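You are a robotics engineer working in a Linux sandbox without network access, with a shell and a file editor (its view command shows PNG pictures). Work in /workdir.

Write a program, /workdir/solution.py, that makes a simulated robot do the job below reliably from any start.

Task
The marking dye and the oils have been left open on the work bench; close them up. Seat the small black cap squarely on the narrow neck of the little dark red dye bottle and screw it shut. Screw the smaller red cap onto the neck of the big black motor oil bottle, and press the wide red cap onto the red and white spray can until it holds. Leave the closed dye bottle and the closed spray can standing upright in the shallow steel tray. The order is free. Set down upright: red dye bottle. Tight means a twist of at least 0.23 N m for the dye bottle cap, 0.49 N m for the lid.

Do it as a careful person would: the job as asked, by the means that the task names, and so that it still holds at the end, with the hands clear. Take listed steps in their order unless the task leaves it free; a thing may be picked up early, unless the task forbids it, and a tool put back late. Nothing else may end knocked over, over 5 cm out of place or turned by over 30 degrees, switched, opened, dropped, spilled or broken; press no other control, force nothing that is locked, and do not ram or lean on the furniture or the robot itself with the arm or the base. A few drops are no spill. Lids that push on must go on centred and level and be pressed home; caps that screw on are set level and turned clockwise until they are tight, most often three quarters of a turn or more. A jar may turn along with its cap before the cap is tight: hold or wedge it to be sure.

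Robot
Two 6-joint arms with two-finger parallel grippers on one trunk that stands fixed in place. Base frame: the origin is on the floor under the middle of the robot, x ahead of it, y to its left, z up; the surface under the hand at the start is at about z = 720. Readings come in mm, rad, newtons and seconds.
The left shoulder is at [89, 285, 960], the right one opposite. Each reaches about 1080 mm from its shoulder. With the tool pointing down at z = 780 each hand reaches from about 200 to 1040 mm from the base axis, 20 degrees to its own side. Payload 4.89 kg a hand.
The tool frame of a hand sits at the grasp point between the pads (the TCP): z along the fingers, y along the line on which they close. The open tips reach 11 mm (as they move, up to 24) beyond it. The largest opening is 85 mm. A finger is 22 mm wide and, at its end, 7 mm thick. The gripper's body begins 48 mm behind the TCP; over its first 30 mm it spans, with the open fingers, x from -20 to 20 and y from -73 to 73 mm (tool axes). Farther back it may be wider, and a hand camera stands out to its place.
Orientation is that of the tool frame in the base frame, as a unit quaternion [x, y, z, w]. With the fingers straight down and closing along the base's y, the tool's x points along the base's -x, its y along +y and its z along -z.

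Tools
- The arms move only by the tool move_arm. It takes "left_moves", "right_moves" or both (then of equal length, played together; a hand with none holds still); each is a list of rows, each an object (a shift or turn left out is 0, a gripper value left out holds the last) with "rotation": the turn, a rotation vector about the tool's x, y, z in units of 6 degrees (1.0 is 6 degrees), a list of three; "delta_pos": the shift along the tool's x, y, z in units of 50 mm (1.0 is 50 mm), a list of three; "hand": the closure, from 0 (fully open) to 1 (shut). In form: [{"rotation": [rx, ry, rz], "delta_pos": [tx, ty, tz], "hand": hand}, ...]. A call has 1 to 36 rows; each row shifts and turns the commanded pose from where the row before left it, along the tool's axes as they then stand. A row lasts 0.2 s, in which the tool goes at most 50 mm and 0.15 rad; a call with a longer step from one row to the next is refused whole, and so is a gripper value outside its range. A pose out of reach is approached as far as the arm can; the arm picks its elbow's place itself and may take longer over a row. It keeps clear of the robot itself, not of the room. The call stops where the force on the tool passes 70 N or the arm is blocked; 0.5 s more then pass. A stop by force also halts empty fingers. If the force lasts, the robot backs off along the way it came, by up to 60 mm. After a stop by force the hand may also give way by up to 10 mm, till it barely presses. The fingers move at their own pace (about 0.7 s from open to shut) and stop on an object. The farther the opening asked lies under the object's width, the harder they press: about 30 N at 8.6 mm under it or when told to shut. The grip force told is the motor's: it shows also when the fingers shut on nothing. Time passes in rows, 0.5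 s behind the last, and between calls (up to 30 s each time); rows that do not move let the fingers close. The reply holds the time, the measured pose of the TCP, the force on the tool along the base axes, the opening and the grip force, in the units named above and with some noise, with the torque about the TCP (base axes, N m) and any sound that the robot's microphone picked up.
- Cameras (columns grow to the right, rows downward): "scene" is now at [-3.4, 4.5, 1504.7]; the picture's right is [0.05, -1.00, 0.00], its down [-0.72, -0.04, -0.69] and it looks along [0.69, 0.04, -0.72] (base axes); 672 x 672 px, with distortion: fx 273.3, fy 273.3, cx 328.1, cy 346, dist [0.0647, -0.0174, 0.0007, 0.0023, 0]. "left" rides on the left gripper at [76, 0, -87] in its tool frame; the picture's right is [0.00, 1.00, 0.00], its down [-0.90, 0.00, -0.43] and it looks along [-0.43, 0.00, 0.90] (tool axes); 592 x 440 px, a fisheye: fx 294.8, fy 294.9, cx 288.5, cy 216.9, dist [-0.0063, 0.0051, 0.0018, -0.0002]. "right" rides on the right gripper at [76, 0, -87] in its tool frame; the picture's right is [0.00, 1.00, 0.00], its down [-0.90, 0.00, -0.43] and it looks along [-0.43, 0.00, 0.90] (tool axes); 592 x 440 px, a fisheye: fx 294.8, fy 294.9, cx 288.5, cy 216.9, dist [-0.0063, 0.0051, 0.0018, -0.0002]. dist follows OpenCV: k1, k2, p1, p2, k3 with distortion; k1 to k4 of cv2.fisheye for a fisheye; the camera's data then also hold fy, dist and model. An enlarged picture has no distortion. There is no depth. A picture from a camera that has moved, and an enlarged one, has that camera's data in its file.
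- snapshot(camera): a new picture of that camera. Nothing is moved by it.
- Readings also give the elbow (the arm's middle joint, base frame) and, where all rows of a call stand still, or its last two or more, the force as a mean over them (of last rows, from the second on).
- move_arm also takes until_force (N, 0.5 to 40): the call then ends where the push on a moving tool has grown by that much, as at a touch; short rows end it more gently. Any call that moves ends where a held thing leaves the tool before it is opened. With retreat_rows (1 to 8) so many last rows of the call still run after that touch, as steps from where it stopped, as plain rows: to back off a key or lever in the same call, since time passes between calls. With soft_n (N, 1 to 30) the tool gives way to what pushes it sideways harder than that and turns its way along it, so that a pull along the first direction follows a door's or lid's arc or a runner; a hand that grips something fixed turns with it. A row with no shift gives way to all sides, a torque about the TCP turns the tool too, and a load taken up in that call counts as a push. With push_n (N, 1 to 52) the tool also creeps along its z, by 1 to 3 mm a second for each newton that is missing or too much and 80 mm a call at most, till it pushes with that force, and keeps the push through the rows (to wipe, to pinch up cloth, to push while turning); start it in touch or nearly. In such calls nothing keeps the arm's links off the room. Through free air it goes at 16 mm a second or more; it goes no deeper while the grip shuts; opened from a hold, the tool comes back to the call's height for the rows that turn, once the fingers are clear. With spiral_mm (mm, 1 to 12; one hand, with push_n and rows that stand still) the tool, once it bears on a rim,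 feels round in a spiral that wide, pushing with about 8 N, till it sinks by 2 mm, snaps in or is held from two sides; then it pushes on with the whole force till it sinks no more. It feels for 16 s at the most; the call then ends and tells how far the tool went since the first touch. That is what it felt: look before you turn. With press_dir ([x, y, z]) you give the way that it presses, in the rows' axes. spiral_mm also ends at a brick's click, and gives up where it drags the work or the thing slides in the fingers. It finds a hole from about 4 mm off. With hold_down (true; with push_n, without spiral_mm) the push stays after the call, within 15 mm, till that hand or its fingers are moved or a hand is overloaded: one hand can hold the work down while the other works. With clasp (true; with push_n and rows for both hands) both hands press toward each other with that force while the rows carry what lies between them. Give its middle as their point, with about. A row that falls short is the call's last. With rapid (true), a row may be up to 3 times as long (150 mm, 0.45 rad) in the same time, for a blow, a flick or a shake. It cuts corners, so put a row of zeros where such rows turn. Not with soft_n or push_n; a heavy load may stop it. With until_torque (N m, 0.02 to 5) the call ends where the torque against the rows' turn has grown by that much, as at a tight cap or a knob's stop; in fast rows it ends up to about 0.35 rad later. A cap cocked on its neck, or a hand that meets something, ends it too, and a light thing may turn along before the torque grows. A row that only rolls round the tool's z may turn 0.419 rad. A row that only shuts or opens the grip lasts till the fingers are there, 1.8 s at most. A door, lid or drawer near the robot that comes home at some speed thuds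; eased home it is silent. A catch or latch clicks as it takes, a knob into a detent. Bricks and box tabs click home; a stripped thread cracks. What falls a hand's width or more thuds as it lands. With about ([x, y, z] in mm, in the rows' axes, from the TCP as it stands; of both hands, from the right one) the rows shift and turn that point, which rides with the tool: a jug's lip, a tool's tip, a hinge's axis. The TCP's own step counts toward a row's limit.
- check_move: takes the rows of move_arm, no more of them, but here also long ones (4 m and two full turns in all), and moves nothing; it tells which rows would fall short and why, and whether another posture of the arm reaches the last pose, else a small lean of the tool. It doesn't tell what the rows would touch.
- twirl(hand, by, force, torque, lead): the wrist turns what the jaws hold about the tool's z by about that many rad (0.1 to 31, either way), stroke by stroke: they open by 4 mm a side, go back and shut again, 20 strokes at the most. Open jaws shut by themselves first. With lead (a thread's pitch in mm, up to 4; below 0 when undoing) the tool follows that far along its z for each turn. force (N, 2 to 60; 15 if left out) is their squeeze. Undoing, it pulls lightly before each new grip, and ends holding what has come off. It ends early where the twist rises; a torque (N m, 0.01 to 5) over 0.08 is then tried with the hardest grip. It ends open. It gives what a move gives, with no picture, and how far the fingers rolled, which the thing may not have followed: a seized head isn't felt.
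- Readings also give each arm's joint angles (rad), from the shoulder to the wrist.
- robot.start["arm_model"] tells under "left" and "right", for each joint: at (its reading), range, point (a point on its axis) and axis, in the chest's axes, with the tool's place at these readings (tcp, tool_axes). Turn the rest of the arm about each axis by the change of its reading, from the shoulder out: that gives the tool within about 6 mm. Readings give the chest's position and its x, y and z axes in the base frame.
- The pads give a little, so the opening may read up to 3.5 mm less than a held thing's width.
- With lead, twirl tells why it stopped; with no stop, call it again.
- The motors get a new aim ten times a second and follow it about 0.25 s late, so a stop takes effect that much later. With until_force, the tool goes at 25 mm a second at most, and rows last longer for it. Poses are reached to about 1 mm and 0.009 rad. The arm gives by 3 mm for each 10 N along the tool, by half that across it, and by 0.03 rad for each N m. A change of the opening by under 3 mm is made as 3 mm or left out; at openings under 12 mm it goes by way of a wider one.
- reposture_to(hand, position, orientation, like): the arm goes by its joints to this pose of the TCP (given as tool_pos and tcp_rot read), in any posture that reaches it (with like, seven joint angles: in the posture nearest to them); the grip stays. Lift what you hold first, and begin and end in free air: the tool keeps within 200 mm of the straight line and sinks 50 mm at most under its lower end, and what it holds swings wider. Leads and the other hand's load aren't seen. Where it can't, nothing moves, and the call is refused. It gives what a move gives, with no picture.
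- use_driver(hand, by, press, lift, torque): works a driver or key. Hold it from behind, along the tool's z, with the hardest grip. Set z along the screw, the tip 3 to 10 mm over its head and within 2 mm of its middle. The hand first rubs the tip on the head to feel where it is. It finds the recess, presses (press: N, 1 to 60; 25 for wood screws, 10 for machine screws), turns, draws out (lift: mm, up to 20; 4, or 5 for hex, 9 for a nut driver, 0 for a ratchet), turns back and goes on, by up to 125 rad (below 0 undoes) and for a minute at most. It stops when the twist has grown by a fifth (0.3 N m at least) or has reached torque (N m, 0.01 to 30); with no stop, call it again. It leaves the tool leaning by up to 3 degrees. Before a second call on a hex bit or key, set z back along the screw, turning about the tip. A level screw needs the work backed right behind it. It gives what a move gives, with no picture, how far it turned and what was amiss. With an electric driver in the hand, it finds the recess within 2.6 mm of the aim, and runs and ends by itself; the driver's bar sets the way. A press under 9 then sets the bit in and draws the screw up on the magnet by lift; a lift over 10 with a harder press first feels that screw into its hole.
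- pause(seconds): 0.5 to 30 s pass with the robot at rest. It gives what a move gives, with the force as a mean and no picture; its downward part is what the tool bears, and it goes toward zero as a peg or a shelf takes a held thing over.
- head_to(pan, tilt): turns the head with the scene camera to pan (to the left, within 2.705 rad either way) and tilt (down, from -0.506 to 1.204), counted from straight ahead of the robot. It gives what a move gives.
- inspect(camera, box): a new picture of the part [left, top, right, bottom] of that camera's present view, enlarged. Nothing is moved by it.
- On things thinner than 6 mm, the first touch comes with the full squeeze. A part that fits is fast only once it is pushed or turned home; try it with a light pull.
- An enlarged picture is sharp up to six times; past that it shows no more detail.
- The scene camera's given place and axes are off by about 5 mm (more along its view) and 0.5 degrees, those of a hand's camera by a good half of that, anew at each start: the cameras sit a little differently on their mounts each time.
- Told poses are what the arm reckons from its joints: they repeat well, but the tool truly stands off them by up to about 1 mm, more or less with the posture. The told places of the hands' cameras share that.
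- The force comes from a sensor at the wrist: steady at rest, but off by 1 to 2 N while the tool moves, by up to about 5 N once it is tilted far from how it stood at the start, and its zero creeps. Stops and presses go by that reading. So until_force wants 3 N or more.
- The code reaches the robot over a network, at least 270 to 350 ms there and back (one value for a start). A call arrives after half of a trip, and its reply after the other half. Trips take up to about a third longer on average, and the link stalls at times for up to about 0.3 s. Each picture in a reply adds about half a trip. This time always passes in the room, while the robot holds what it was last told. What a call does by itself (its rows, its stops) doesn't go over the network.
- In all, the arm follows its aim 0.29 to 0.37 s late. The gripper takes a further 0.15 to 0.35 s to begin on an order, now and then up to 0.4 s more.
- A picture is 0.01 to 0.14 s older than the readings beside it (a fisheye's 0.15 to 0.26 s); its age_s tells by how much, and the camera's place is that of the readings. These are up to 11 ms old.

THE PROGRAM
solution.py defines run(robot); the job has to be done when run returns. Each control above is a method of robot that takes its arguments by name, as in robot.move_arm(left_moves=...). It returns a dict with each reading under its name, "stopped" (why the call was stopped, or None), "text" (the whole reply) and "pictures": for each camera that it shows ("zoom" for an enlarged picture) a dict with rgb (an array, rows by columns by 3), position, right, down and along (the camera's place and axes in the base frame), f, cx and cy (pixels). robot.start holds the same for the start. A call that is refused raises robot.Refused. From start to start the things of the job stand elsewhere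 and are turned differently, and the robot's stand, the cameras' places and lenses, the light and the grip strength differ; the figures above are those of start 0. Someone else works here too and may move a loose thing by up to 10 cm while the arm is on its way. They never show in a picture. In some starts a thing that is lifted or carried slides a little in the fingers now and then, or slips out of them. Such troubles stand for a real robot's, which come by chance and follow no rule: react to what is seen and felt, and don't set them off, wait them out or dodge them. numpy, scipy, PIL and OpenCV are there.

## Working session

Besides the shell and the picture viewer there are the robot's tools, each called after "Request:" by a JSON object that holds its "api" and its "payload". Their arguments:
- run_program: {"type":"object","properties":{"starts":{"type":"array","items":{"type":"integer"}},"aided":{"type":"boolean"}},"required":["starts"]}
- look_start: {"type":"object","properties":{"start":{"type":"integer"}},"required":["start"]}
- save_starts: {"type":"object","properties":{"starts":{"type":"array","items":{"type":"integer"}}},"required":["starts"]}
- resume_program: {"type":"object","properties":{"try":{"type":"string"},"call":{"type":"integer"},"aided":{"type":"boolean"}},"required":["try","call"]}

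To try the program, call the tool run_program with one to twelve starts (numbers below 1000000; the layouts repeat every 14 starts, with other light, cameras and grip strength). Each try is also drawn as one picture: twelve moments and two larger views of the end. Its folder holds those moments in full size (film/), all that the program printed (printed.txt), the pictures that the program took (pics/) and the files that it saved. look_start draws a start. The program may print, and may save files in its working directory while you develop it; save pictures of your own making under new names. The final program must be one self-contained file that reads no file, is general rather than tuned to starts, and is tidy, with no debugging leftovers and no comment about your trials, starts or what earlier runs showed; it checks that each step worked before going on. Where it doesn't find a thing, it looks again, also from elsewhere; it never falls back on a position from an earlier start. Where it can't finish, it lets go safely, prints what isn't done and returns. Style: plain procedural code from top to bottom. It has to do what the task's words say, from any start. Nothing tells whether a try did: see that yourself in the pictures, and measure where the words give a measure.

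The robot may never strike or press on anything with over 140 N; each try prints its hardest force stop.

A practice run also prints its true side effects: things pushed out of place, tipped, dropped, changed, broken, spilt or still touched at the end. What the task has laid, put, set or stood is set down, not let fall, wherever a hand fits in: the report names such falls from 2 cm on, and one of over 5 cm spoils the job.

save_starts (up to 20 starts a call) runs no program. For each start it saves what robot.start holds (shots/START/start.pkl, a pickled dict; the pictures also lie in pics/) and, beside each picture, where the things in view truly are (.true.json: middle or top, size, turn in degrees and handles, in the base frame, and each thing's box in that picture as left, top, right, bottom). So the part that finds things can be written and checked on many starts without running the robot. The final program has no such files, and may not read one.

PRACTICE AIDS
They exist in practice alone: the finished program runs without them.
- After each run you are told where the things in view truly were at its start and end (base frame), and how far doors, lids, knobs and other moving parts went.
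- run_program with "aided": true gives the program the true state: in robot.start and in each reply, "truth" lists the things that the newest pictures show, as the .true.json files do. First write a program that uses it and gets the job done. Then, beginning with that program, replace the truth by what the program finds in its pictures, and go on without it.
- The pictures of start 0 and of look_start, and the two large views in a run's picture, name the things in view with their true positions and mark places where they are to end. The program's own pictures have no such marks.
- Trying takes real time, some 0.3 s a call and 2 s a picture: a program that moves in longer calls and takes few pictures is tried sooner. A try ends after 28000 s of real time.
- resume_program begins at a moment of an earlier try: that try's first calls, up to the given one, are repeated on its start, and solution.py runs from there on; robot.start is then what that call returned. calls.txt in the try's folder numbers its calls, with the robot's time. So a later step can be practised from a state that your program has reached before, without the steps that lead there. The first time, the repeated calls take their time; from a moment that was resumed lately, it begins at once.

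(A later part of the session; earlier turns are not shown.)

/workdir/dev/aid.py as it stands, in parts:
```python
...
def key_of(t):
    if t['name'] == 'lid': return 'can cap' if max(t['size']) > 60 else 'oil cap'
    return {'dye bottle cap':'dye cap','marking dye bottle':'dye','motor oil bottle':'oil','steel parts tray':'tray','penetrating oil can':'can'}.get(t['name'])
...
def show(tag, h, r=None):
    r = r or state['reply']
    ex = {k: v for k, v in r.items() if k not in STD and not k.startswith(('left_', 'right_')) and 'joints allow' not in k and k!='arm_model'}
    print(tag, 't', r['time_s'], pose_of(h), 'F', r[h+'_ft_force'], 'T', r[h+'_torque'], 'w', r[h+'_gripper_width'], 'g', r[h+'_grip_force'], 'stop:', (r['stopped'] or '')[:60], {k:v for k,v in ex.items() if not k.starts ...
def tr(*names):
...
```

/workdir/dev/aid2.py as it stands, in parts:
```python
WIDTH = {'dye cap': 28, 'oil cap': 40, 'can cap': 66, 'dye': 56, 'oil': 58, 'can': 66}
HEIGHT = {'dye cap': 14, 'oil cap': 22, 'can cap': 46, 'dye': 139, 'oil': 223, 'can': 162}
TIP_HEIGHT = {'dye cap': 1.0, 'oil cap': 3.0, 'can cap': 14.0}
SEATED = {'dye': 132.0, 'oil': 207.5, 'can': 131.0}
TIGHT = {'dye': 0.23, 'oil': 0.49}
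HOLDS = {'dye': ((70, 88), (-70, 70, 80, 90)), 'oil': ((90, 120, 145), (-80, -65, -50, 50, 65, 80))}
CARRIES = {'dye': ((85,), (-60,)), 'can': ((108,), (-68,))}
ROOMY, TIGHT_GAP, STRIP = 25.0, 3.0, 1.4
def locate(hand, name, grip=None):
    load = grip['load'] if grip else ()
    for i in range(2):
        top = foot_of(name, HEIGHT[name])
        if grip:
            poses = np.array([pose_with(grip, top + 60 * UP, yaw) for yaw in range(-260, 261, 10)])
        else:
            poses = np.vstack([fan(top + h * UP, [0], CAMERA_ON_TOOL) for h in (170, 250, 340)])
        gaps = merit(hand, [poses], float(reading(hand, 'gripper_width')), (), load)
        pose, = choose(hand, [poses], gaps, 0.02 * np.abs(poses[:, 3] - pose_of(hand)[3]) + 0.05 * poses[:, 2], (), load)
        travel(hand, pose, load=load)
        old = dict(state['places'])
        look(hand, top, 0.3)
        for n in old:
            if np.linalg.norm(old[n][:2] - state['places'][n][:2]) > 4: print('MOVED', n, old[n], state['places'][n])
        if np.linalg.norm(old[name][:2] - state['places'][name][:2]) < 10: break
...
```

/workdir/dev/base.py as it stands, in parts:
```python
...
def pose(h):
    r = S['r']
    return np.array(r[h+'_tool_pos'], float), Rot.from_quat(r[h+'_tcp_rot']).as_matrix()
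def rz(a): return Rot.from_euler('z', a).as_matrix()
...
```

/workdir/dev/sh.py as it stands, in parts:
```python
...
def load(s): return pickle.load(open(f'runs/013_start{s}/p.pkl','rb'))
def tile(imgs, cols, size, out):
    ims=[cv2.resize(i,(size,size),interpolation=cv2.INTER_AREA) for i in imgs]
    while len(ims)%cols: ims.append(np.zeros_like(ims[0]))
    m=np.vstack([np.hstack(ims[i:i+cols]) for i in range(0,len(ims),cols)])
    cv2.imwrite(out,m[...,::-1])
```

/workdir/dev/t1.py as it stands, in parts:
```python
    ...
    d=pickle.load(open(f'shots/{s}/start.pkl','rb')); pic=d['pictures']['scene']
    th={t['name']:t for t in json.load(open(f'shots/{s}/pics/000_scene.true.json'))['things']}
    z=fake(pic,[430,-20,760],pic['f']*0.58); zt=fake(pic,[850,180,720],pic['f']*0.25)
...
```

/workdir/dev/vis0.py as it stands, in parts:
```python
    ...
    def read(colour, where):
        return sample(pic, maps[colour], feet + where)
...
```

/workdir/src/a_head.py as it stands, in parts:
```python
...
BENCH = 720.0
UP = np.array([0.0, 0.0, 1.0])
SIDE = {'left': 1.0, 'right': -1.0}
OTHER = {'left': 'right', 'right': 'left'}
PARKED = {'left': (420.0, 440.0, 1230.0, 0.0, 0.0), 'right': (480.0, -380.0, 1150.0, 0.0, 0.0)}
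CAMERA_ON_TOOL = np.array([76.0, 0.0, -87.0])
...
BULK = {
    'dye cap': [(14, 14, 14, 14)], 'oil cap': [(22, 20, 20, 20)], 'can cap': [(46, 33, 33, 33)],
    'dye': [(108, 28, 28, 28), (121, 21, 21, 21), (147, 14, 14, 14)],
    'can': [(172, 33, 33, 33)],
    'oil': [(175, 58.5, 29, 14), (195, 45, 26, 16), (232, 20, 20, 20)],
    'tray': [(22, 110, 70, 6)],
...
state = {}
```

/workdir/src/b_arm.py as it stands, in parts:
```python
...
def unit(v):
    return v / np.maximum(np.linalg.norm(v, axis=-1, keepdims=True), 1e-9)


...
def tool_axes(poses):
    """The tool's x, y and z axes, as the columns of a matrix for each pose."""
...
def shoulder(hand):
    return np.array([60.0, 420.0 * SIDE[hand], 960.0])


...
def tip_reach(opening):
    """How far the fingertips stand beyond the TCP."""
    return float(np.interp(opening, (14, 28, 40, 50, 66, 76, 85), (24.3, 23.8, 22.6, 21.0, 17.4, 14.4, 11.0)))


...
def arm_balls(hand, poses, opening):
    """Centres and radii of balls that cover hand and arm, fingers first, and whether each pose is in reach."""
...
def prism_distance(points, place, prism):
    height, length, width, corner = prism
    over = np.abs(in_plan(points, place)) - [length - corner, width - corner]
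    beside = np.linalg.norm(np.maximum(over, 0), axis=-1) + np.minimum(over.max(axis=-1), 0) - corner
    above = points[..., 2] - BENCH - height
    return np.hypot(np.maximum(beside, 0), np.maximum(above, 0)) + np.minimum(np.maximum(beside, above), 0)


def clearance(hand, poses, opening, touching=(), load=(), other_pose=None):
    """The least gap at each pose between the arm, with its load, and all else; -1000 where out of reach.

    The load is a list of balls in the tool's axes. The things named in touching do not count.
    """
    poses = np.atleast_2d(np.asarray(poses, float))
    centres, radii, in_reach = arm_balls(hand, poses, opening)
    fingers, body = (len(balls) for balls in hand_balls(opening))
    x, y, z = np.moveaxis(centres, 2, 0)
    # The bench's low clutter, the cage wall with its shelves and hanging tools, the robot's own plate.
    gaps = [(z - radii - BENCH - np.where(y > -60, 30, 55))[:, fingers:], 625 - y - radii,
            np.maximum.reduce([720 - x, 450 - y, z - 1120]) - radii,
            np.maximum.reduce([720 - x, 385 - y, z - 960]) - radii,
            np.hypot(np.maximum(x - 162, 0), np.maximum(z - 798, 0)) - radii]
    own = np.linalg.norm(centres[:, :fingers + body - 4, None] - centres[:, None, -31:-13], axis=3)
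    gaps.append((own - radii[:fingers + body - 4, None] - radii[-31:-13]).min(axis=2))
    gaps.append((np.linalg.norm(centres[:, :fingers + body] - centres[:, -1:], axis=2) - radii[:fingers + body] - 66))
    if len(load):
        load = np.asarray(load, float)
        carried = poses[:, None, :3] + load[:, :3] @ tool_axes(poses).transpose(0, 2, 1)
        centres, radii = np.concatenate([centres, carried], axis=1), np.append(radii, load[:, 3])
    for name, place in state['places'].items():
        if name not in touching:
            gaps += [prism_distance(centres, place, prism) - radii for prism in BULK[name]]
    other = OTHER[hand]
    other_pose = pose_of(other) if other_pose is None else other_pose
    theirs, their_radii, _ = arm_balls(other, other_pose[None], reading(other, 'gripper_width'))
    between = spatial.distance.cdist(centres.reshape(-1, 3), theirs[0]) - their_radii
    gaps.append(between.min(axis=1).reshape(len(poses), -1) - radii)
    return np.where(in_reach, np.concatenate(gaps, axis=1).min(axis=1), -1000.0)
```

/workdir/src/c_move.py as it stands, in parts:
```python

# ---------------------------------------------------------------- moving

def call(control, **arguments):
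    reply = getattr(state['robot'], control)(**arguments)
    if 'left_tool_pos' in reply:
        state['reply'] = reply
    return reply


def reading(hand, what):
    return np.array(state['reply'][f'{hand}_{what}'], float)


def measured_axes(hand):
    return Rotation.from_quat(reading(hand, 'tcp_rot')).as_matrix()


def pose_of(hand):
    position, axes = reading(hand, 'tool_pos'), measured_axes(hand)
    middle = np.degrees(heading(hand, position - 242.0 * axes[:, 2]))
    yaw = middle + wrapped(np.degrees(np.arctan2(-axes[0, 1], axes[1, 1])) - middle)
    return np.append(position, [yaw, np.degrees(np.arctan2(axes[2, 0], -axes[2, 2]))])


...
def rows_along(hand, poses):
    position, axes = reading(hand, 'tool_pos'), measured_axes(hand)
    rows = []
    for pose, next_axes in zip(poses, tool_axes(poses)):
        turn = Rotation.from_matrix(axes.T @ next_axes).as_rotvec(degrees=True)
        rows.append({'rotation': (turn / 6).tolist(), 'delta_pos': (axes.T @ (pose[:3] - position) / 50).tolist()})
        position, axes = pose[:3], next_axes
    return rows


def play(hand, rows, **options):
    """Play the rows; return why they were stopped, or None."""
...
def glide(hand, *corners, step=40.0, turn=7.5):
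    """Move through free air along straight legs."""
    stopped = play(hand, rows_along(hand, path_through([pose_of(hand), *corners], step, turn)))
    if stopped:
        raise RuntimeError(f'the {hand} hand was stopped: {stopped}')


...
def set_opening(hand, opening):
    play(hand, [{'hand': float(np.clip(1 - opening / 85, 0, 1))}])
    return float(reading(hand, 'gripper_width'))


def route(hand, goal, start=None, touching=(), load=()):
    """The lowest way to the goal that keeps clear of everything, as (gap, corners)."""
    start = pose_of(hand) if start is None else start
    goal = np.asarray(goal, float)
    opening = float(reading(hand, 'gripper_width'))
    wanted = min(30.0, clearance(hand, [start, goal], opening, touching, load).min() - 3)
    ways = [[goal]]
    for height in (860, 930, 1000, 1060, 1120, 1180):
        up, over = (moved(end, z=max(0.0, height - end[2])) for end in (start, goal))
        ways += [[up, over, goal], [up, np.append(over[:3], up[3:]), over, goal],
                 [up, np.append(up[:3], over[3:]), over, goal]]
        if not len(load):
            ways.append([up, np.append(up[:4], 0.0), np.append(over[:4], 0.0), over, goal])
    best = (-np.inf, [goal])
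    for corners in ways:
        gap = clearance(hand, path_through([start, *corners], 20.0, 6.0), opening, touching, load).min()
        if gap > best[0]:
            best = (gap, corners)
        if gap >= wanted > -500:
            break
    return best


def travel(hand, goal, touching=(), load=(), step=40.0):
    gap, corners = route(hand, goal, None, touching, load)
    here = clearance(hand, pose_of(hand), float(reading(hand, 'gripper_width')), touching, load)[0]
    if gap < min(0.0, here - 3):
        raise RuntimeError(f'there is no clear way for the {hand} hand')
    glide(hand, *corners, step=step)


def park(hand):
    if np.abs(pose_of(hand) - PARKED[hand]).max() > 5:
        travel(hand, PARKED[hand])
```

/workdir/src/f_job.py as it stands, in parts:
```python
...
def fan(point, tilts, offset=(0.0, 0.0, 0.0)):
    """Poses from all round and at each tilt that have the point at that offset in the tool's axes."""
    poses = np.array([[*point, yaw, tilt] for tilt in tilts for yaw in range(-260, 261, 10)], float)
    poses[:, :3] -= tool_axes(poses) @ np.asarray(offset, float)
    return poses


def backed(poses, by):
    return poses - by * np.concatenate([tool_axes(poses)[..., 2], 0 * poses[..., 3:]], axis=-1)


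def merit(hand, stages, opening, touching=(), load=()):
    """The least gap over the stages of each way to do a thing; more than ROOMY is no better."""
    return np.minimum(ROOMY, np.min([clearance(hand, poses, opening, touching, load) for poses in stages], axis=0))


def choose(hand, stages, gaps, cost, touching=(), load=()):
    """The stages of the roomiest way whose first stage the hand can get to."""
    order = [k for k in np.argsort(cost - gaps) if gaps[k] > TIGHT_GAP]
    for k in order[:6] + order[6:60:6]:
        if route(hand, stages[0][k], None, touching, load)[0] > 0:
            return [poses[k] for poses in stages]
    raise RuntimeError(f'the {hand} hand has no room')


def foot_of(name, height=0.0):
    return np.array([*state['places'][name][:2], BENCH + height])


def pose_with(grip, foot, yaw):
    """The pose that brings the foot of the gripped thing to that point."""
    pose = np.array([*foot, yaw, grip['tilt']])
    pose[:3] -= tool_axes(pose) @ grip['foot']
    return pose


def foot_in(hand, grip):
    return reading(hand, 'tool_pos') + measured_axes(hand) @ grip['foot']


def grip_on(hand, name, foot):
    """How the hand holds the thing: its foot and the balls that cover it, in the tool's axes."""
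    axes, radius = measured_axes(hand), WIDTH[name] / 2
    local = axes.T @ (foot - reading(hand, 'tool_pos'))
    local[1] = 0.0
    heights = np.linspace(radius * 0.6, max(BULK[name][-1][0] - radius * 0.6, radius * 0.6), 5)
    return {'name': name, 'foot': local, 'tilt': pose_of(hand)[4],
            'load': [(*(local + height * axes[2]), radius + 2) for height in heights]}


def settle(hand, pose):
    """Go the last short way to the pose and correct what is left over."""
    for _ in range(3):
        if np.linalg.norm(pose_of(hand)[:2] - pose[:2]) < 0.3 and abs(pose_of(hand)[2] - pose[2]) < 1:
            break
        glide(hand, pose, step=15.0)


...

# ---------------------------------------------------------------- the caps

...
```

```bash
cd /workdir
python3 - <<'E'
s=open('src/b_arm.py').read()
s=s.replace("""    other = OTHER[hand]
    other_pose = pose_of(other) if other_pose is None else other_pose
    theirs, their_radii, _ = arm_balls(other, other_pose[None], reading(other, 'gripper_width'))
    between = spatial.distance.cdist(centres.reshape(-1, 3), theirs[0]) - their_radii
    gaps.append(between.min(axis=1).reshape(len(poses), -1) - radii)
    return""","""    other = OTHER[hand]
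    theirs, their_radii, _ = arm_balls(other, (other_pose(hand))[None], reading(other, 'gripper_width'))
    gaps.append(gap_between(centres, radii, theirs[0], their_radii)[:, None])
    return""").replace("(other_pose(hand))[None]","np.array([pose_of(other) if other_pose is None else other_pose])")
s=s.replace("""def clearance(""","""def gap_between(centres, radii, their_centres, their_radii):
    \"\"\"The gap between one arm in each of its poses and the other arm, less the margin that the robot keeps.\"\"\"
    between = spatial.distance.cdist(centres.reshape(-1, 3), their_centres) - their_radii
    return (between.min(axis=1).reshape(len(centres), -1) - radii).min(axis=1) - 10


def clearance(""")
open('src/b_arm.py','w').write(s)

s=open('src/f_job.py').read()
a=s.index('# ---------------------------------------------------------------- the caps')
s=s[:a]+'''# ---------------------------------------------------------------- putting a cap on

def cap_grasps(hand, cap):
    opening = min(85.0, WIDTH[cap] + 20)
    poses = np.vstack([fan(foot_of(cap, TIP_HEIGHT[cap] + 7 + 10 * abs(np.sin(np.radians(tilt)))), [tilt],
                           (0, 0, tip_reach(WIDTH[cap]) - 7)) for tilt in (0, -7, 7, -14, 14, -22, 22, -30, 30)])
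    stages = [raised(poses, 70), raised(poses, 35), poses]
    return stages, merit(hand, stages, opening, [cap], alone=True), opening


def cap_seats(hand, grip, vessel):
    poses = np.array([pose_with(grip, foot_of(vessel, SEATED[vessel]), yaw) for yaw in YAWS])
    stages = [raised(poses, HEIGHT[vessel] - SEATED[vessel] + 35), poses]
    return stages, merit(hand, stages, min(85.0, WIDTH[vessel + ' cap'] + 20), [vessel], alone=True)


def hand_for_cap(vessel):
    cap, scores = vessel + ' cap', {}
    upright = {'foot': np.array([0, 0, tip_reach(WIDTH[cap]) + TIP_HEIGHT[cap]]), 'tilt': 0.0}
    for hand in SIDE:
        stages, gaps, _ = cap_grasps(hand, cap)
        scores[hand] = min((gaps - 0.4 * np.abs(stages[0][:, 4])).max(), cap_seats(hand, upright, vessel)[1].max())
        scores[hand] -= 0.01 * np.linalg.norm(foot_of(vessel) - shoulder(hand))
    return max(scores, key=scores.get)


def pick_cap(hand, cap):
    locate(hand, cap)
    stages, gaps, opening = cap_grasps(hand, cap)
    set_opening(hand, opening)
    above, _, grasp = choose(hand, stages, gaps - 0.4 * np.abs(stages[0][:, 4]), [cap])
    travel(hand, above)
    glide(hand, raised(grasp, HEIGHT[cap] + 4), step=20.0)
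    if feel(hand, grasp, 6.0) and pose_of(hand)[2] > grasp[2] + 2.5 or not close_on(hand, cap):
        let_go(hand, opening, above)
        raise RuntimeError(f'the {cap} was missed')
    grip = grip_on(hand, cap)
    glide(hand, above, step=20.0)
    debug('picked', hand, grip)
    return grip


def seat_cap(hand, grip, vessel):
    """Lower the cap on the vessel, feeling round the mouth if need be, until it drops over the neck."""
    locate(hand, vessel, grip)
    above, _ = choose(hand, *cap_seats(hand, grip, vessel), (), grip['load'])
    travel(hand, above, load=grip['load'])
    debug('above', hand, grip)
    ring = [(np.cos(a), np.sin(a), 0.0) for a in np.radians([0, 180, 60, 240, 120, 300])]
    for offset in np.vstack([np.zeros(3), 1.7 * np.array(ring)]):
        settle(hand, pose_with(grip, foot_of(vessel, HEIGHT[vessel] + 5) + offset, above[3]))
        feel(hand, pose_with(grip, foot_of(vessel, SEATED[vessel] - 6) + offset, above[3]), 4.0, step=3.0)
        debug('touch', hand, grip)
        if abs(foot_in(hand, grip)[2] - BENCH - SEATED[vessel]) < 3.5:
            state['places'][vessel][:2] = foot_in(hand, grip)[:2]
            return above
        glide(hand, raised(pose_of(hand), 5))
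    glide(hand, above)
    raise RuntimeError(f'the cap would not go on the {vessel}')


def load_on(hand):
    call('pause', seconds=0.6)
    return float(reading(hand, 'ft_force')[2])


def shift_up(hand, by):
    step = measured_axes(hand)[2] * by / 4 / 50
    play(hand, [{'delta_pos': step.tolist()}] * 4)


def press_home(hand, grip):
    """Press the lid on the can, then try it with a light pull."""
    touching = load_on(hand)
    reply = call('move_arm', **{f'{hand}_moves': [{}] * 10}, push_n=24.0, press_dir=(-measured_axes(hand)[2]).tolist())
    debug('pressed', hand, grip)
    shift_up(hand, 0.3 * load_on(hand) + 5)
    pull = touching - load_on(hand)
    debug('pulled %.1f' % pull, hand, grip)
    feel(hand, raised(pose_of(hand), -10), 5.0, step=2.0)
    debug('back', hand, grip)


def put_cap_on(vessel):
    hand = hand_for_cap(vessel)
    park(OTHER[hand])
    grip = pick_cap(hand, vessel + ' cap')
    above = seat_cap(hand, grip, vessel)
    if vessel == 'can':
        press_home(hand, grip)
    let_go(hand, min(85.0, WIDTH[grip['name']] + 20), above)


# ---------------------------------------------------------------- screwing a cap tight

def side_grasps(hand, name, heights, tilts):
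    """Ways to take a bottle or the can by its body, with their gaps."""
    if name == 'oil':
        yaws = state['places'][name][2] + np.arange(-360.0, 361.0, 180.0)
        poses = np.array([[*foot_of(name, z), yaw, tilt] for yaw in yaws for tilt in tilts for z in heights])
        poses[:, :2] -= 36.0 * unit(tool_axes(poses)[:, :2, 2])
    else:
        poses = np.vstack([fan(foot_of(name, z), tilts, (0, 0, 5)) for z in heights])
    stages = [backed(poses, 70.0), backed(poses, 35.0), poses]
    return stages, merit(hand, stages, 85.0, [name], alone=True)


def tightening_plans(vessel):
    """Pairs of hands at work, best first: (score, turning hand, its first pose, its stroke, the other's stages)."""
    cap, plans = vessel + ' cap', []
    turns = fan(foot_of(vessel, SEATED[vessel] + TIP_HEIGHT[cap]), [0], (0, 0, tip_reach(WIDTH[cap])))
    for hand, helper in OTHER.items():
        room = merit(hand, [turns, raised(turns, 45)], WIDTH[cap] + 14, [vessel], alone=True)
        centres, radii, _ = arm_balls(hand, turns, WIDTH[cap] + 14)
        stages, gaps = side_grasps(helper, vessel, *HOLDS[vessel])
        for k in np.flatnonzero(gaps > max(TIGHT_GAP, gaps.max() - 15)):
            theirs, their_radii, _ = arm_balls(helper, np.array([stages[0][k], stages[2][k]]), 85.0)
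            free = np.minimum(room, gap_between(centres, radii, np.vstack(theirs), np.tile(their_radii, 2)))
            for count in (5, 10, 15, 28):
                least = np.lib.stride_tricks.sliding_window_view(free, count + 1).min(axis=1)
                gap = min(gaps[k], least.max())
                if gap > TIGHT_GAP:
                    plans.append((gap + 0.15 * count, hand, turns[least.argmax() + count], 10.0 * count, [s[k] for s in stages]))
    return sorted(plans, key=lambda plan: -plan[0])


def take_hold(hand, name, stages):
    set_opening(hand, 85)
    travel(hand, stages[0])
    if feel(hand, stages[-1], 6.0, step=5.0) or not close_on(hand, name):
        let_go(hand, 85, stages[0])
        raise RuntimeError(f'the {name} was missed')


def let_go(hand, opening, then):
    set_opening(hand, opening)
    glide(hand, then, step=20.0)


def twist_on(hand):
    call('pause', seconds=0.6)
    return float(reading(hand, 'torque')[2])


def roll(hand, by, pace, **options):
    """Turn clockwise about the fingers, following the thread; return the angle turned."""
    start, count = pose_of(hand)[3], int(np.ceil(abs(by) / pace))
    row = {'rotation': [0, 0, by / count / 6], 'delta_pos': [0, 0, max(by, 0) / count / 360 * LEAD / 50]}
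    stopped = play(hand, [row] * count, **options)
    return start - pose_of(hand)[3], stopped


def screw_tight(vessel):
    cap = vessel + ' cap'
    hand = tightening_plans(vessel)[0][1]
    park(OTHER[hand])
    locate(hand, vessel)
    plans = tightening_plans(vessel)
    for score, hand, first, stroke, stages in plans[:4] + plans[4:100:6]:
        if route(OTHER[hand], stages[0], PARKED[OTHER[hand]], other_pose=first)[0] > TIGHT_GAP:
            break
    else:
        raise RuntimeError(f'there is no room for both hands at the {vessel} bottle')
    helper = OTHER[hand]
    debug('plan %.0f %s %s %.0f %s' % (score, hand, first, stroke, stages[-1]), hand, None)
    park(helper)
    set_opening(hand, WIDTH[cap] + 14)
    travel(hand, raised(first, 45))
    if feel(hand, first, 5.0) or not close_on(hand, cap):
        let_go(hand, WIDTH[cap] + 14, raised(first, 45))
        raise RuntimeError(f'the {cap} was missed')
    slack = twist_on(hand)
    take_hold(helper, vessel, stages)
    turned, twist, snug = 0.0, 0.0, False
    while twist < 1.45 * TIGHT[vessel] and turned < 720:
        left = stroke - (first[3] - pose_of(hand)[3])
        if left < 8:
            set_opening(hand, WIDTH[cap] + 14)
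            glide(hand, np.append(pose_of(hand)[:3], first[3:]))
            close_on(hand, cap)
        elif snug:
            turned += roll(hand, 4.0, 2.0)[0]
        else:
            angle, snug = roll(hand, left, 5.0, until_torque=0.12)
            turned += angle
        twist = twist_on(hand) - slack
        debug('turned %.0f twist %.3f left %.0f' % (turned, twist, left), hand, None)
    set_opening(hand, WIDTH[cap] + 14)
    let_go(helper, 85, stages[0])
    park(helper)
    glide(hand, raised(pose_of(hand), 45), step=20.0)


# ---------------------------------------------------------------- the tray

def tray_spots(hand, grip):
    tray = state['places']['tray']
    along = np.array([np.cos(np.radians(tray[2])), np.sin(np.radians(tray[2])), 0.0])
    poses = np.array([pose_with(grip, foot_of('tray', 1) + 48.0 * end * along, yaw) for end in (-1, 1) for yaw in YAWS])
    stages = [raised(poses, 60), poses, backed(poses, 35.0), backed(poses, 70.0)]
    gaps = np.minimum(merit(hand, stages, 85.0, ['tray']), merit(hand, stages[:2], 70.0, ['tray'], grip['load']))
    return stages, gaps


def stand_in_tray(name):
    hand = 'left'
    park('right')
    set_opening(hand, 85)
    locate(hand, name)
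    stages = choose(hand, *side_grasps(hand, name, *CARRIES[name]))
    take_hold(hand, name, stages)
    grip = grip_on(hand, name)
    glide(hand, raised(pose_of(hand), 50), step=15.0)
    debug('lifted', hand, grip)
    stages, gaps = tray_spots(hand, grip)
    far = 0.05 * np.linalg.norm(stages[1][:, :2] - shoulder(hand)[:2], axis=1)
    above, down, _, _ = choose(hand, stages, gaps + np.where(gaps > TIGHT_GAP, far - far.min(), 0), (), grip['load'])
    travel(hand, above, load=grip['load'], step=30.0)
    debug('over tray', hand, grip)
    feel(hand, raised(down, -8), 5.0)
    debug('down', hand, grip)
    state['places'][name] = np.array([*foot_in(hand, grip)[:2], 0.0])
    let_go(hand, 85, backed(pose_of(hand), 70.0))


def run(robot):
    begin(robot)
    for step, name in ((put_cap_on, 'can'), (put_cap_on, 'oil'), (put_cap_on, 'dye'), (screw_tight, 'oil'),
                       (screw_tight, 'dye'), (stand_in_tray, 'can'), (stand_in_tray, 'dye')):
        step(name)
    park('left')
'''
s=s.replace("for yaw in range(-260, 261, 10)], float)","for yaw in YAWS], float)")
s=s.replace('''def backed(''','''def raised(poses, by):
    return poses + np.array([0.0, 0.0, by, 0.0, 0.0])


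def backed(''')
s=s.replace('''def merit(hand, stages, opening, touching=(), load=()):
    """The least gap over the stages of each way to do a thing; more than ROOMY is no better."""
    return np.minimum(ROOMY, np.min([clearance(hand, poses, opening, touching, load) for poses in stages], axis=0))
''','''def merit(hand, stages, opening, touching=(), load=(), alone=False):
    """The least gap over the stages of each way to do a thing; more than ROOMY is no better."""
    other_pose = PARKED[OTHER[hand]] if alone else None
    gaps = [clearance(hand, poses, opening, touching, load, other_pose) for poses in stages]
    return np.minimum(ROOMY, np.min(gaps, axis=0))
''')
s=s.replace('''def choose(hand, stages, gaps, cost, touching=(), load=()):''','''def choose(hand, stages, gaps, touching=(), load=()):''')
s=s.replace('''    order = [k for k in np.argsort(cost - gaps) if gaps[k] > TIGHT_GAP]''','''    turn = np.abs(stages[0][:, 3] - pose_of(hand)[3])
    order = [k for k in np.argsort(0.02 * turn - gaps) if gaps[k] > TIGHT_GAP]''')
s=s.replace("def grip_on(hand, name, foot):","def grip_on(hand, name):").replace("    local = axes.T @ (foot - reading(hand, 'tool_pos'))\n","    local = axes.T @ (foot_of(name) - reading(hand, 'tool_pos'))\n    del state['places'][name]\n")
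open('src/f_job.py','w').write(s)

s=open('src/c_move.py').read()
s=s.replace("def route(hand, goal, start=None, touching=(), load=()):","def route(hand, goal, start=None, touching=(), load=(), other_pose=None):")
s=s.replace("start = pose_of(hand) if start is None else start","start = pose_of(hand) if start is None else np.asarray(start, float)")
s=s.replace("opening, touching, load).min() - 3)","opening, touching, load, other_pose).min() - 3)").replace("20.0, 6.0), opening, touching, load).min()","20.0, 6.0), opening, touching, load, other_pose).min()")
open('src/c_move.py','w').write(s)

s=open('dev/aid2.py').read()
s=s.replace("ROOMY, TIGHT_GAP, STRIP = 25.0, 3.0, 1.4","ROOMY, TIGHT_GAP, LEAD = 25.0, 3.0, 3.5\nYAWS = np.arange(-260.0, 261.0, 10.0)")
a=s.index("        if grip:\n"); b=s.index("        travel(hand, pose, load=load)")
s=s[:a]+"""        poses = np.vstack([fan(top + h * UP, [grip['tilt'] if grip else 0], CAMERA_ON_TOOL) for h in (170, 250, 340)])
        gaps = merit(hand, [poses], float(reading(hand, 'gripper_width')), (), load)
        pose, = choose(hand, [poses], gaps - 0.05 * (poses[:, 2] - poses[:, 2].min()), (), load)
"""+s[b:]
open('dev/aid2.py','w').write(s)
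E
cat > dev/mock.py <<'E'
# kinematic stand-in: runs the job's planning without the simulator
import sys, json, time, traceback
src=''.join(open(f).read() for f in ('src/a_head.py','src/b_arm.py','src/c_move.py','dev/aid.py','dev/aid2.py','src/f_job.py'))
exec(src)
CAPS={0:(471,150),1:(230,145),3:(225,100),4:(294,100),5:(328,150),7:(368,150),8:(246,150),9:(309,100),10:(314,50),12:(330,196)}
try: CAPS.update({int(k):v for k,v in json.load(open('dev/caps.json')).items()})
except FileNotFoundError: pass
def layout(s):
    P={}
    for t in json.load(open(f'shots/{s}/pics/000_scene.true.json'))['things']:
        k=key_of(t)
        if k: P[k]=np.array([*t['centre'][:2],t['yaw']],float)
    x,y=CAPS[s%14]
    P.update({'dye cap':np.array([x,y,0.]),'oil cap':np.array([x-30,y-100,0.]),'can cap':np.array([x-20,y-240,0.])})
    return P
class Mock:
    class Refused(Exception): pass
    def __init__(s):
        s.p={h:np.array(PARKED[h][:3]) for h in SIDE}; s.R={h:tool_axes(np.array(PARKED[h])) for h in SIDE}; s.w={h:85. for h in SIDE}; s.t=0; s.start=s.reply()
    def reply(s):
        r={'stopped':None,'text':'','time_s':s.t}
        for h in SIDE: r.update({h+'_tool_pos':s.p[h].copy(),h+'_tcp_rot':Rotation.from_matrix(s.R[h]).as_quat(),h+'_gripper_width':s.w[h],h+'_ft_force':[0,0,0],h+'_torque':[0,0,0],h+'_grip_force':0})
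        return r
    def move_arm(s,**k):
        for h in SIDE:
            for row in k.get(h+'_moves',[]):
                d=50*np.array(row.get('delta_pos',[0,0,0.])); w=6*np.array(row.get('rotation',[0,0,0.]))
                assert np.linalg.norm(d)<=50 and np.linalg.norm(w)<=8.6,(d,w)
                s.p[h]=s.p[h]+s.R[h]@d; s.R[h]=s.R[h]@Rotation.from_rotvec(w,degrees=True).as_matrix(); s.t+=0.2
                if 'hand' in row: s.w[h]=85*(1-row['hand'])
        s.t+=1
        return s.reply()
    def pause(s,seconds): s.t+=seconds; return s.reply()
LOG=[]
def debug(tag,hand,grip):
    if tag.startswith('plan'): LOG.append(' '.join(tag.split()[1:3])+'/'+tag.split(']')[1].split()[0]); state['turn']=0
    if tag=='picked': LOG.append('%s%.0f'%(hand[0],grip['tilt']))
def look(*a): pass
def begin(robot): pass
def close_on(hand,name): set_opening(hand,WIDTH[name]); return True
feel0=feel
def feel(hand,goal,force,step=4.0):
    feel0(hand,raised(goal,6) if force==4.0 else goal,force,step); return False
roll0=roll
def roll(hand,by,pace,**o):
    by=min(by,max(1,270-state['turn'])); state['turn']+=by; return roll0(hand,by,pace)
def twist_on(hand): return 9.0*(state['turn']>265)
def attempt(P):
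    m=Mock(); state.clear(); state.update(robot=m,reply=m.start,places={k:v.copy() for k,v in P.items()}); LOG.clear(); t=time.time()
    try: run(m); res='ok'
    except (RuntimeError,IndexError) as e: res='FAIL %s in %s'%(e,[f.name for f in traceback.extract_tb(e.__traceback__)][2:])
    return '%s %s sim %.0f cpu %.0f'%(res,LOG,m.t,time.time()-t)
if __name__=='__main__':
    for s in map(int,sys.argv[1:]):
        if s%14 in CAPS: print(s,attempt(layout(s)),flush=True)
E
python3 dev/mock.py 0 1 3 4 5 7 8 9 10 12
```

```text
0 FAIL list index out of range in ['screw_tight'] ['r0', 'r0', 'l0', '29 right/280'] sim 156 cpu 4
1 FAIL list index out of range in ['screw_tight'] ['r0', 'l7', 'l-0'] sim 110 cpu 3
3 FAIL the left hand has no room in ['stand_in_tray', 'choose'] ['r0', 'r14', 'l0', '29 left/280', '20 left/50'] sim 246 cpu 6
4 FAIL the left hand has no room in ['stand_in_tray', 'choose'] ['r-7', 'l-0', 'l-0', '26 right/50', '20 left/50'] sim 274 cpu 5
5 FAIL the left hand has no room in ['stand_in_tray', 'choose'] ['r0', 'l-0', 'l0', '29 right/280', '20 left/50'] sim 250 cpu 5
7 FAIL the left hand has no room in ['stand_in_tray', 'choose'] ['r-7', 'r-0', 'l-0', '29 left/280', '20 left/50'] sim 245 cpu 6
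8 FAIL the left hand has no room in ['stand_in_tray', 'choose'] ['r0', 'r0', 'l0', '29 right/280', '20 left/50'] sim 252 cpu 6
9 FAIL the left hand has no room in ['stand_in_tray', 'choose'] ['r-0', 'r0', 'l0', '29 left/280', '20 left/50'] sim 245 cpu 6
10 FAIL the right hand has no room in ['put_cap_on', 'pick_cap', 'choose'] ['r0'] sim 49 cpu 2
12 ok ['r0', 'l-0', 'l-14', '29 left/280', '20 left/50'] sim 318 cpu 7
```

```bash
cd /workdir && cat > dev/why.py <<'E'
exec(open('dev/mock.py').read().split("if __name__")[0])
import inspect
code=src[src.index('def clearance('):src.index('# ---------------------------------------------------------------- moving')]
code=code.replace('def clearance(','def terms(').replace("    return np.where(in_reach, np.concatenate(gaps, axis=1).min(axis=1), -1000.0)","""    names=['floor','wall','shelf','tools','plate','own','shoulder']+[n for n in state['places'] if n not in touching for _ in BULK[n]]+['other']
    return names, np.array([g.min(axis=1) for g in gaps]).T, np.array([g.argmin(axis=1) for g in gaps]).T, in_reach""")
exec(code)
def why(hand,poses,opening,touching=(),load=(),other=None,top=6):
    poses=np.atleast_2d(poses); n,g,k,ok=terms(hand,poses,opening,touching,load,PARKED[OTHER[hand]] if other is None else other)
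    m=np.where(ok,g.min(axis=1),-1000)
    for i in np.argsort(-m)[:top]:
        o=np.argsort(g[i])[:3]; print('  ',poses[i].round(0),ok[i],[(n[j],round(g[i,j]),int(k[i,j])) for j in o])
def setup(s,drop=()):
    m=Mock(); state.clear(); state.update(robot=m,reply=m.start,places={k:v for k,v in layout(s).items() if k not in drop}); return m
CAP3=('dye cap','oil cap','can cap')
E
cat > /tmp/w.py <<'E'
exec(open('dev/why.py').read())
setup(10); print('s10 cap'); st,g,op=cap_grasps('right','oil cap'); why('right',st[2],op,['oil cap'],top=3); why('right',st[0],op,['oil cap'],top=3)
for s in (0,1):
    setup(s,CAP3); print(s,state['places'])
    for v in ('oil','dye'):
      for h in SIDE:
        st,g=side_grasps(h,v,*HOLDS[v]); print(v,h,g.max(), len(tightening_plans(v))); 
        if v=='dye': why(h,st[2],85,[v],top=3)
for s in (3,4,5,7,8,9):
    setup(s,CAP3); st,g=side_grasps('left','can',*CARRIES['can']); print(s,'can',g.max()); 
    if g.max()<5: why('left',st[2],85,['can'],top=2)
    st,g=side_grasps('left','dye',*CARRIES['dye']); print(s,'dye',g.max())
    if g.max()<5: why('left',st[2],85,['dye'],top=2)
E
python3 /tmp/w.py
```

```text
s10 cap
   [280. -50. 748.   0. -14.] True [('oil', 7, 42), ('oil', 10, 42), ('plate', 12, 46)]
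   [280. -49. 748. -10. -14.] True [('oil', 6, 44), ('oil', 9, 44), ('plate', 13, 46)]
   [278. -45. 749. 140.  30.] True [('oil', 6, 46), ('oil', 9, 46), ('oil', 17, 46)]
   [276. -50. 819.   0. -30.] True [('oil', 24, 0), ('oil', 29, 0), ('oil', 42, 1)]
   [278. -50. 818.   0. -22.] True [('oil', 24, 0), ('oil', 28, 42), ('oil', 34, 44)]
   [276. -49. 819. -10. -30.] True [('oil', 22, 1), ('oil', 25, 1), ('oil', 36, 1)]
0 {'dye': array([514., 305.,  32.]), 'tray': array([956., 210., -88.]), 'oil': array([ 594.,  -20., -174.]), 'can': array([ 402., -253.,   98.])}
oil left 25.0 39
oil right 12.789987013913382 39
dye left 25.0 0
   [517. 301. 810. -50.  70.] True [('floor', 39, 14), ('own', 45, 46), ('tools', 54, 72)]
   [518. 302. 810. -40.  70.] True [('tools', 27, 72), ('floor', 39, 14), ('own', 57, 46)]
   [516. 301. 810. -60.  70.] True [('oil', 21, 53), ('own', 28, 46), ('oil', 28, 53)]
dye right -4.921654034919129 0
   [510. 307. 810. 150.  70.] True [('own', 11, 27), ('other', 29, 0), ('floor', 39, 14)]
   [510. 307. 792. 150.  70.] True [('own', 11, 27), ('floor', 21, 14), ('other', 35, 0)]
   [509. 305. 810. 180.  70.] True [('floor', 5, 49), ('own', 17, 25), ('other', 20, 0)]
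1 {'dye': array([332., 238.,   5.]), 'tray': array([715., 205., -88.]), 'oil': array([341.,  72., 103.]), 'can': array([ 358., -118.,  -31.])}
oil left 2.5220899317031673 0
oil right 19.26283979520247 0
dye left 25.0 20
   [337. 239. 810.  10.  70.] True [('floor', 39, 14), ('oil', 51, 18), ('oil', 64, 18)]
   [337. 238. 810.   0.  70.] True [('floor', 39, 14), ('oil', 39, 18), ('oil', 52, 18)]
   [336. 240. 810.  30.  70.] True [('floor', 39, 14), ('oil', 59, 2), ('oil', 73, 2)]
dye right 25.0 20
   [337. 238. 810.   0.  70.] True [('floor', 39, 14), ('oil', 39, 18), ('oil', 52, 18)]
   [337. 237. 810. -10.  70.] True [('oil', 28, 18), ('floor', 39, 14), ('oil', 42, 18)]
   [337. 238. 792.   0.  70.] True [('floor', 21, 14), ('oil', 39, 18), ('oil', 52, 18)]
3 can -2.9461705789740336
   [ 263. -252.  830. -200.  -68.] True [('floor', -3, 18), ('oil', 33, 24), ('oil', 46, 22)]
   [ 264. -251.  830. -190.  -68.] True [('floor', -3, 18), ('oil', 18, 26), ('oil', 31, 26)]
3 dye 17.48591688967599
4 can -2.9461705789740336
   [ 414. -265.  830. -160.  -68.] True [('floor', -3, 18), ('oil', 7, 16), ('oil', 16, 16)]
   [ 415. -266.  830. -170.  -68.] True [('floor', -3, 18), ('oil', 14, 8), ('oil', 28, 8)]
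4 dye 17.48591688967599
5 can -2.9461705789740336
   [ 426. -360.  830. -140.  -68.] True [('floor', -3, 18), ('oil', 53, 68), ('oil', 79, 68)]
   [ 425. -359.  830. -130.  -68.] True [('floor', -3, 18), ('oil', 23, 68), ('oil', 45, 69)]
5 dye 17.48591688967599
7 can -2.9461705789740336
   [ 387. -216.  830. -160.  -68.] True [('floor', -3, 18), ('oil', -3, 26), ('oil', 0, 26)]
   [ 388. -218.  830. -180.  -68.] True [('floor', -3, 18), ('oil', 2, 26), ('oil', 15, 24)]
7 dye 17.48591688967599
8 can -2.9461705789740336
   [ 315. -223.  830. -190.  -68.] True [('floor', -3, 18), ('oil', 59, 16), ('oil', 68, 16)]
   [ 314. -220.  830. -160.  -68.] True [('floor', -3, 18), ('oil', 26, 26), ('oil', 33, 26)]
8 dye 17.48591688967599
9 can -2.9461705789740336
   [ 232. -241.  830. -200.  -68.] True [('floor', -3, 18), ('oil', 41, 69), ('plate', 52, 3)]
   [ 233. -240.  830. -190.  -68.] True [('floor', -3, 18), ('oil', 49, 26), ('oil', 51, 70)]
9 dye 17.48591688967599
```

```bash
cd /workdir && python3 - <<'E'
import json,numpy as np
for s in range(14):
    T=json.load(open(f'shots/{s}/pics/000_scene.true.json'))['things']
    o='%2d'%s
    for t in T:
        n=t['name']
        if 'centre' not in t or 'size' not in t: continue
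        c=t['centre']; a=np.radians(t['yaw']); ex=abs(np.cos(a))*t['size'][0]/2+abs(np.sin(a))*t['size'][1]/2
        if n in('marking dye bottle','motor oil bottle','penetrating oil can','dye bottle cap'): o+=' %s(%d,%d)'%(n.split()[-1][:3] if 'dye' not in n else n.split()[1][:3],c[0],c[1])
        if n in('bench scale','wire brush','pliers','steel base plate','steel tee bracket','steel pipe foot','welding torch'): o+=' %s x>%d y%d z%d'%(n.split()[-1][:5],c[0]-ex,c[1],t['foot_top_z'][1]-720)
    print(o)
E
```

```text
 0 dye(514,305) bot(594,-20) can(402,-253) scale x>641 y240 z18 brack x>675 y-280 z63
 1 dye(332,238) bot(341,72) can(358,-118) foot x>606 y-200 z67 plier x>464 y-28 z17
 2 dye(335,273) bot(365,-15) can(326,-181) foot x>606 y-150 z67 brack x>475 y-280 z63 plier x>501 y-23 z17
 3 dye(293,103) bot(362,-115) can(259,-250) brack x>525 y-330 z63 scale x>395 y190 z18 plate x>662 y-335 z20 brush x>397 y15 z40 foot x>656 y-200 z67 plier x>459 y-73 z17
 4 dye(380,252) bot(377,-145) can(410,-267) brack x>575 y-330 z63 plate x>712 y-335 z20 foot x>706 y-200 z67 scale x>464 y190 z18
 5 dye(352,244) bot(428,49) can(422,-363) scale x>498 y240 z18 brack x>525 y-280 z63 foot x>656 y-150 z67 bot(328,150) brush x>500 y65 z40 plier x>562 y-23 z17
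 6 dye(268,288) bot(320,57) can(380,-105) plier x>484 y-23 z17 brush x>422 y65 z40 scale x>420 y240 z18
 7 dye(264,204) bot(455,-84) can(383,-218) brack x>575 y-280 z63 plate x>712 y-285 z20 foot x>706 y-150 z67 scale x>538 y240 z18 bot(368,150)
 8 dye(312,133) bot(388,-51) can(310,-222) brack x>525 y-280 z63 scale x>416 y240 z18 brush x>418 y65 z40 plate x>662 y-285 z20 foot x>656 y-150 z67 plier x>480 y-23 z17
 9 dye(388,215) bot(412,-117) can(228,-239) brack x>525 y-330 z63 plate x>662 y-335 z20 foot x>656 y-200 z67 scale x>479 y190 z18 plier x>543 y-73 z17
10 dye(293,159) bot(349,-44) can(415,-371) brack x>525 y-380 z63 plate x>662 y-385 z20 foot x>656 y-250 z67
11 dye(464,227) bot(449,-20) can(388,-198)
12 dye(318,268) bot(424,53) can(413,-102) scale x>500 y286 z18 plier x>564 y23 z17 foot x>706 y-150 z67 brack x>575 y-280 z63 brush x>502 y111 z40 plate x>712 y-285 z20
13 dye(263,187) bot(409,84) can(466,-104) brack x>575 y-330 z63 foot x>706 y-200 z67 plier x>564 y-25 z17 plate x>712 y-335 z20 scale x>500 y238 z18 brush x>502 y63 z40
```

```bash
cd /workdir && python3 - <<'E'
s=open('src/b_arm.py').read()
s=s.replace("gaps = [(z - radii - BENCH - np.where(y > -60, 30, 55))[:, fingers:], 625 - y - radii,",
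 "gaps = [4 * (z - radii - BENCH - np.where((x > 440) & (y < -60), 68, 38))[:, fingers:], 625 - y - radii,")
s=s.replace("    return (between.min(axis=1).reshape(len(centres), -1) - radii).min(axis=1) - 10","    return 2 * ((between.min(axis=1).reshape(len(centres), -1) - radii).min(axis=1) - 12)")
open('src/b_arm.py','w').write(s)

s=open('src/f_job.py').read()
s=s.replace("def choose(hand, stages, gaps, touching=(), load=()):","def choose(hand, stages, gaps, cost=0.0, touching=(), load=()):")
s=s.replace("np.argsort(0.02 * turn - gaps)","np.argsort(cost + 0.02 * turn - gaps)")
s=s.replace("choose(hand, stages, gaps - 0.4 * np.abs(stages[0][:, 4]), [cap])","choose(hand, stages, gaps, 0.4 * np.abs(stages[0][:, 4]), [cap])")
s=s.replace("choose(hand, *cap_seats(hand, grip, vessel), (), grip['load'])","choose(hand, *cap_seats(hand, grip, vessel), load=grip['load'])")
s=s.replace("fan(foot_of(name, z), tilts, (0, 0, 5))","fan(foot_of(name, z), tilts, (0, 0, 7))")
a=s.index('def grip_on('); b=s.index('def settle(')
s=s[:a]+'''def grip_at(pose, name):
    """How a hand at that pose holds the thing: its foot and the balls that cover it, in the tool's axes."""
    axes, radius = tool_axes(pose), WIDTH[name] / 2
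    foot = axes.T @ (foot_of(name) - pose[:3]) * [1, 0, 1]
    heights = np.linspace(radius * 0.6, max(BULK[name][-1][0] - radius * 0.6, radius * 0.6), 5)
    return {'name': name, 'foot': foot, 'tilt': pose[4], 'load': [(*(foot + z * axes[2]), radius + 2) for z in heights]}


def grip_on(hand, name):
    grip = grip_at(pose_of(hand), name)
    del state['places'][name]
    return grip


'''+s[b:]
a=s.index('# ---------------------------------------------------------------- the tray')
s=s[:a]+'''# ---------------------------------------------------------------- carrying

def set_downs(hand, grip, spots):
    poses = np.array([pose_with(grip, spot, yaw) for spot in spots for yaw in YAWS])
    stages, spared = [raised(poses, 45), poses, backed(poses, 35.0), backed(poses, 70.0)], ['tray', grip['name']]
    return stages, np.minimum(merit(hand, stages, 85.0, spared, alone=True),
                              merit(hand, [poses], 70.0, spared, grip['load'], alone=True))


def carrying_plan(hand, name, spots):
    """The roomiest tilt at which to take the thing to one of the spots, as (gap, tilt)."""
    plans = []
    for tilt in CARRY_TILTS:
        stages, gaps = side_grasps(hand, name, [CARRY_HEIGHT[name]], [tilt])
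        grip = grip_at(stages[-1][0], name)
        plans.append((min(gaps.max(), set_downs(hand, grip, spots)[1].max()), tilt))
    return max(plans, key=lambda plan: plan[0])


def carry(hand, name, spots):
    """Take the dye bottle or the can by its body and stand it on one of the spots, the first if it can."""
    park(OTHER[hand])
    set_opening(hand, 85)
    locate(hand, name)
    _, tilt = carrying_plan(hand, name, spots)
    take_hold(hand, name, choose(hand, *side_grasps(hand, name, [CARRY_HEIGHT[name]], [tilt])))
    grip = grip_on(hand, name)
    glide(hand, raised(pose_of(hand), 45), step=15.0)
    debug('lifted', hand, grip)
    rank = 4.0 * np.repeat(np.arange(len(spots)), len(YAWS))
    above, down, _, _ = choose(hand, *set_downs(hand, grip, spots), rank, load=grip['load'])
    travel(hand, above, load=grip['load'], step=30.0)
    debug('over tray', hand, grip)
    feel(hand, raised(down, -8), 5.0)
    debug('down', hand, grip)
    state['places'][name] = np.array([*foot_in(hand, grip)[:2], 0.0])
    let_go(hand, 85, backed(pose_of(hand), 70.0))


def move_aside(name, worth):
    """Stand the thing on a bare part of the bench where the next step is worth more than here."""
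    home, spots = state['places'][name], []
    for spot in state['bare']:
        gaps = [prism_distance(spot, place, BULK[other][0]) for other, place in state['places'].items() if other != name]
        if min(gaps) > 55:
            state['places'][name] = np.array([*spot[:2], 0.0])
            spots.append((worth(), spot))
    state['places'][name] = home
    spots = [spot for value, spot in sorted(spots, key=lambda s: -s[0])[:4] if value > worth() + 3]
    if spots:
        gap, hand = max((carrying_plan(hand, name, spots)[0], hand) for hand in SIDE)
        if gap > TIGHT_GAP:
            debug('aside', hand, None)
            carry(hand, name, spots)


def tray_spots():
    """Two places in the tray, the farther one first."""
    yaw = np.radians(state['places']['tray'][2])
    spots = [foot_of('tray', 1) + 48.0 * end * np.array([np.cos(yaw), np.sin(yaw), 0.0]) for end in (-1, 1)]
    return sorted(spots, key=lambda spot: -np.linalg.norm(spot - shoulder('left')))


def stand_in_tray(name):
    def room():
        return carrying_plan('left', name, tray_spots())[0]
    if room() < 8:
        move_aside(name, room)
    carry('left', name, tray_spots())


def run(robot):
    begin(robot)
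    row = [foot_of(name) for name in ('dye cap', 'oil cap', 'can cap', 'can')]
    state['bare'] = [a + (b - a) * part for a, b in zip(row, row[1:]) for part in (0.0, 0.5)] + [row[-1]]
    for step, name in ((put_cap_on, 'can'), (put_cap_on, 'oil'), (put_cap_on, 'dye'), (stand_in_tray, 'can'),
                       (screw_tight, 'dye'), (stand_in_tray, 'dye'), (screw_tight, 'oil')):
        step(name)
    park('left')
    park('right')
'''
s=s.replace('''    cap = vessel + ' cap'
    hand = tightening_plans(vessel)[0][1]
''','''    def room():
        return max([plan[0] for plan in tightening_plans(vessel)], default=0.0)
    cap = vessel + ' cap'
    if vessel == 'dye' and room() < 12:
        move_aside(vessel, room)
    if not room():
        raise RuntimeError(f'there is no room for both hands at the {vessel} bottle')
    hand = tightening_plans(vessel)[0][1]
''')
s=s.replace("gap + 0.15 * count","gap + 0.25 * count")
open('src/f_job.py','w').write(s)
s=open('dev/aid2.py').read()
s=s.replace("CARRIES = {'dye': ((85,), (-60,)), 'can': ((108,), (-68,))}","CARRY_HEIGHT = {'dye': 86.0, 'can': 108.0}\nCARRY_TILTS = (-60, 62, -70, 75)")
s=s.replace("gaps - 0.05 * (poses[:, 2] - poses[:, 2].min()), (), load)","gaps, 0.05 * poses[:, 2], load=load)")
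open('dev/aid2.py','w').write(s)
s=open('dev/mock.py').read()
s=s.replace("    if tag=='picked':","    if tag=='aside': LOG.append('aside')\n    if tag in('picked','lifted'):")
open('dev/mock.py','w').write(s)
E
echo '{"2":[250,150],"6":[250,150],"11":[400,150],"13":[330,150]}' > dev/caps.json; python3 dev/t1.py 0 14 | cut -c1-75
```

```text
 0 |0.55/0.53 463  154 |0.95/0.51 433   53 |0.70/0.24 443  -86 |dye 0.83/0.
 1 |0.56/0.56 230  150 |0.63/0.55 198   50 |0.61/0.19 209  -88 |dye 0.73/0.
 2 |0.55/0.55 688 -158 |0.62/0.53 236   53 |0.64/0.19 245  -86 |dye 0.67/0.
 3 |0.71/0.51 223   95 |0.66/0.54 192   -6 |0.64/0.21 204 -147 |dye 0.81/0.
 4 |0.61/0.53 290  105 |0.67/0.53 260    6 |0.67/0.20 270 -133 |dye 0.82/0.
 5 |0.69/0.54 329  167 |0.89/0.50 299   66 |0.81/0.23 309  -75 |dye 0.84/0.
 6 |0.65/0.54 248  162 |0.64/0.55 223   63 |0.65/0.20 226  -77 |dye 0.82/0.
 7 |0.74/0.56 374  151 |0.81/0.52 345   49 |0.75/0.23 355  -94 |dye 0.91/0.
 8 |0.76/0.51 254  159 |0.72/0.53 223   57 |0.71/0.22 233  -86 |dye 0.89/0.
 9 |0.60/0.57 318  105 |0.70/0.53 289    5 |0.65/0.22 299 -135 |dye 0.71/0.
10 |0.55/0.54 319   55 |0.76/0.52 289  -45 |0.71/0.22 299 -185 |dye 0.90/0.
11 |0.52/0.52 382  149 |0.96/0.52 350   47 |0.80/0.24 360  -92 |dye 0.81/0.
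12 |0.58/0.54 331  187 |0.81/0.51 302   85 |0.81/0.22 313  -58 |dye 0.81/0.
13 |0.51/0.48 570  105 |0.79/0.52 305   44 |0.72/0.22 314  -96 |dye 0.61/0.
```

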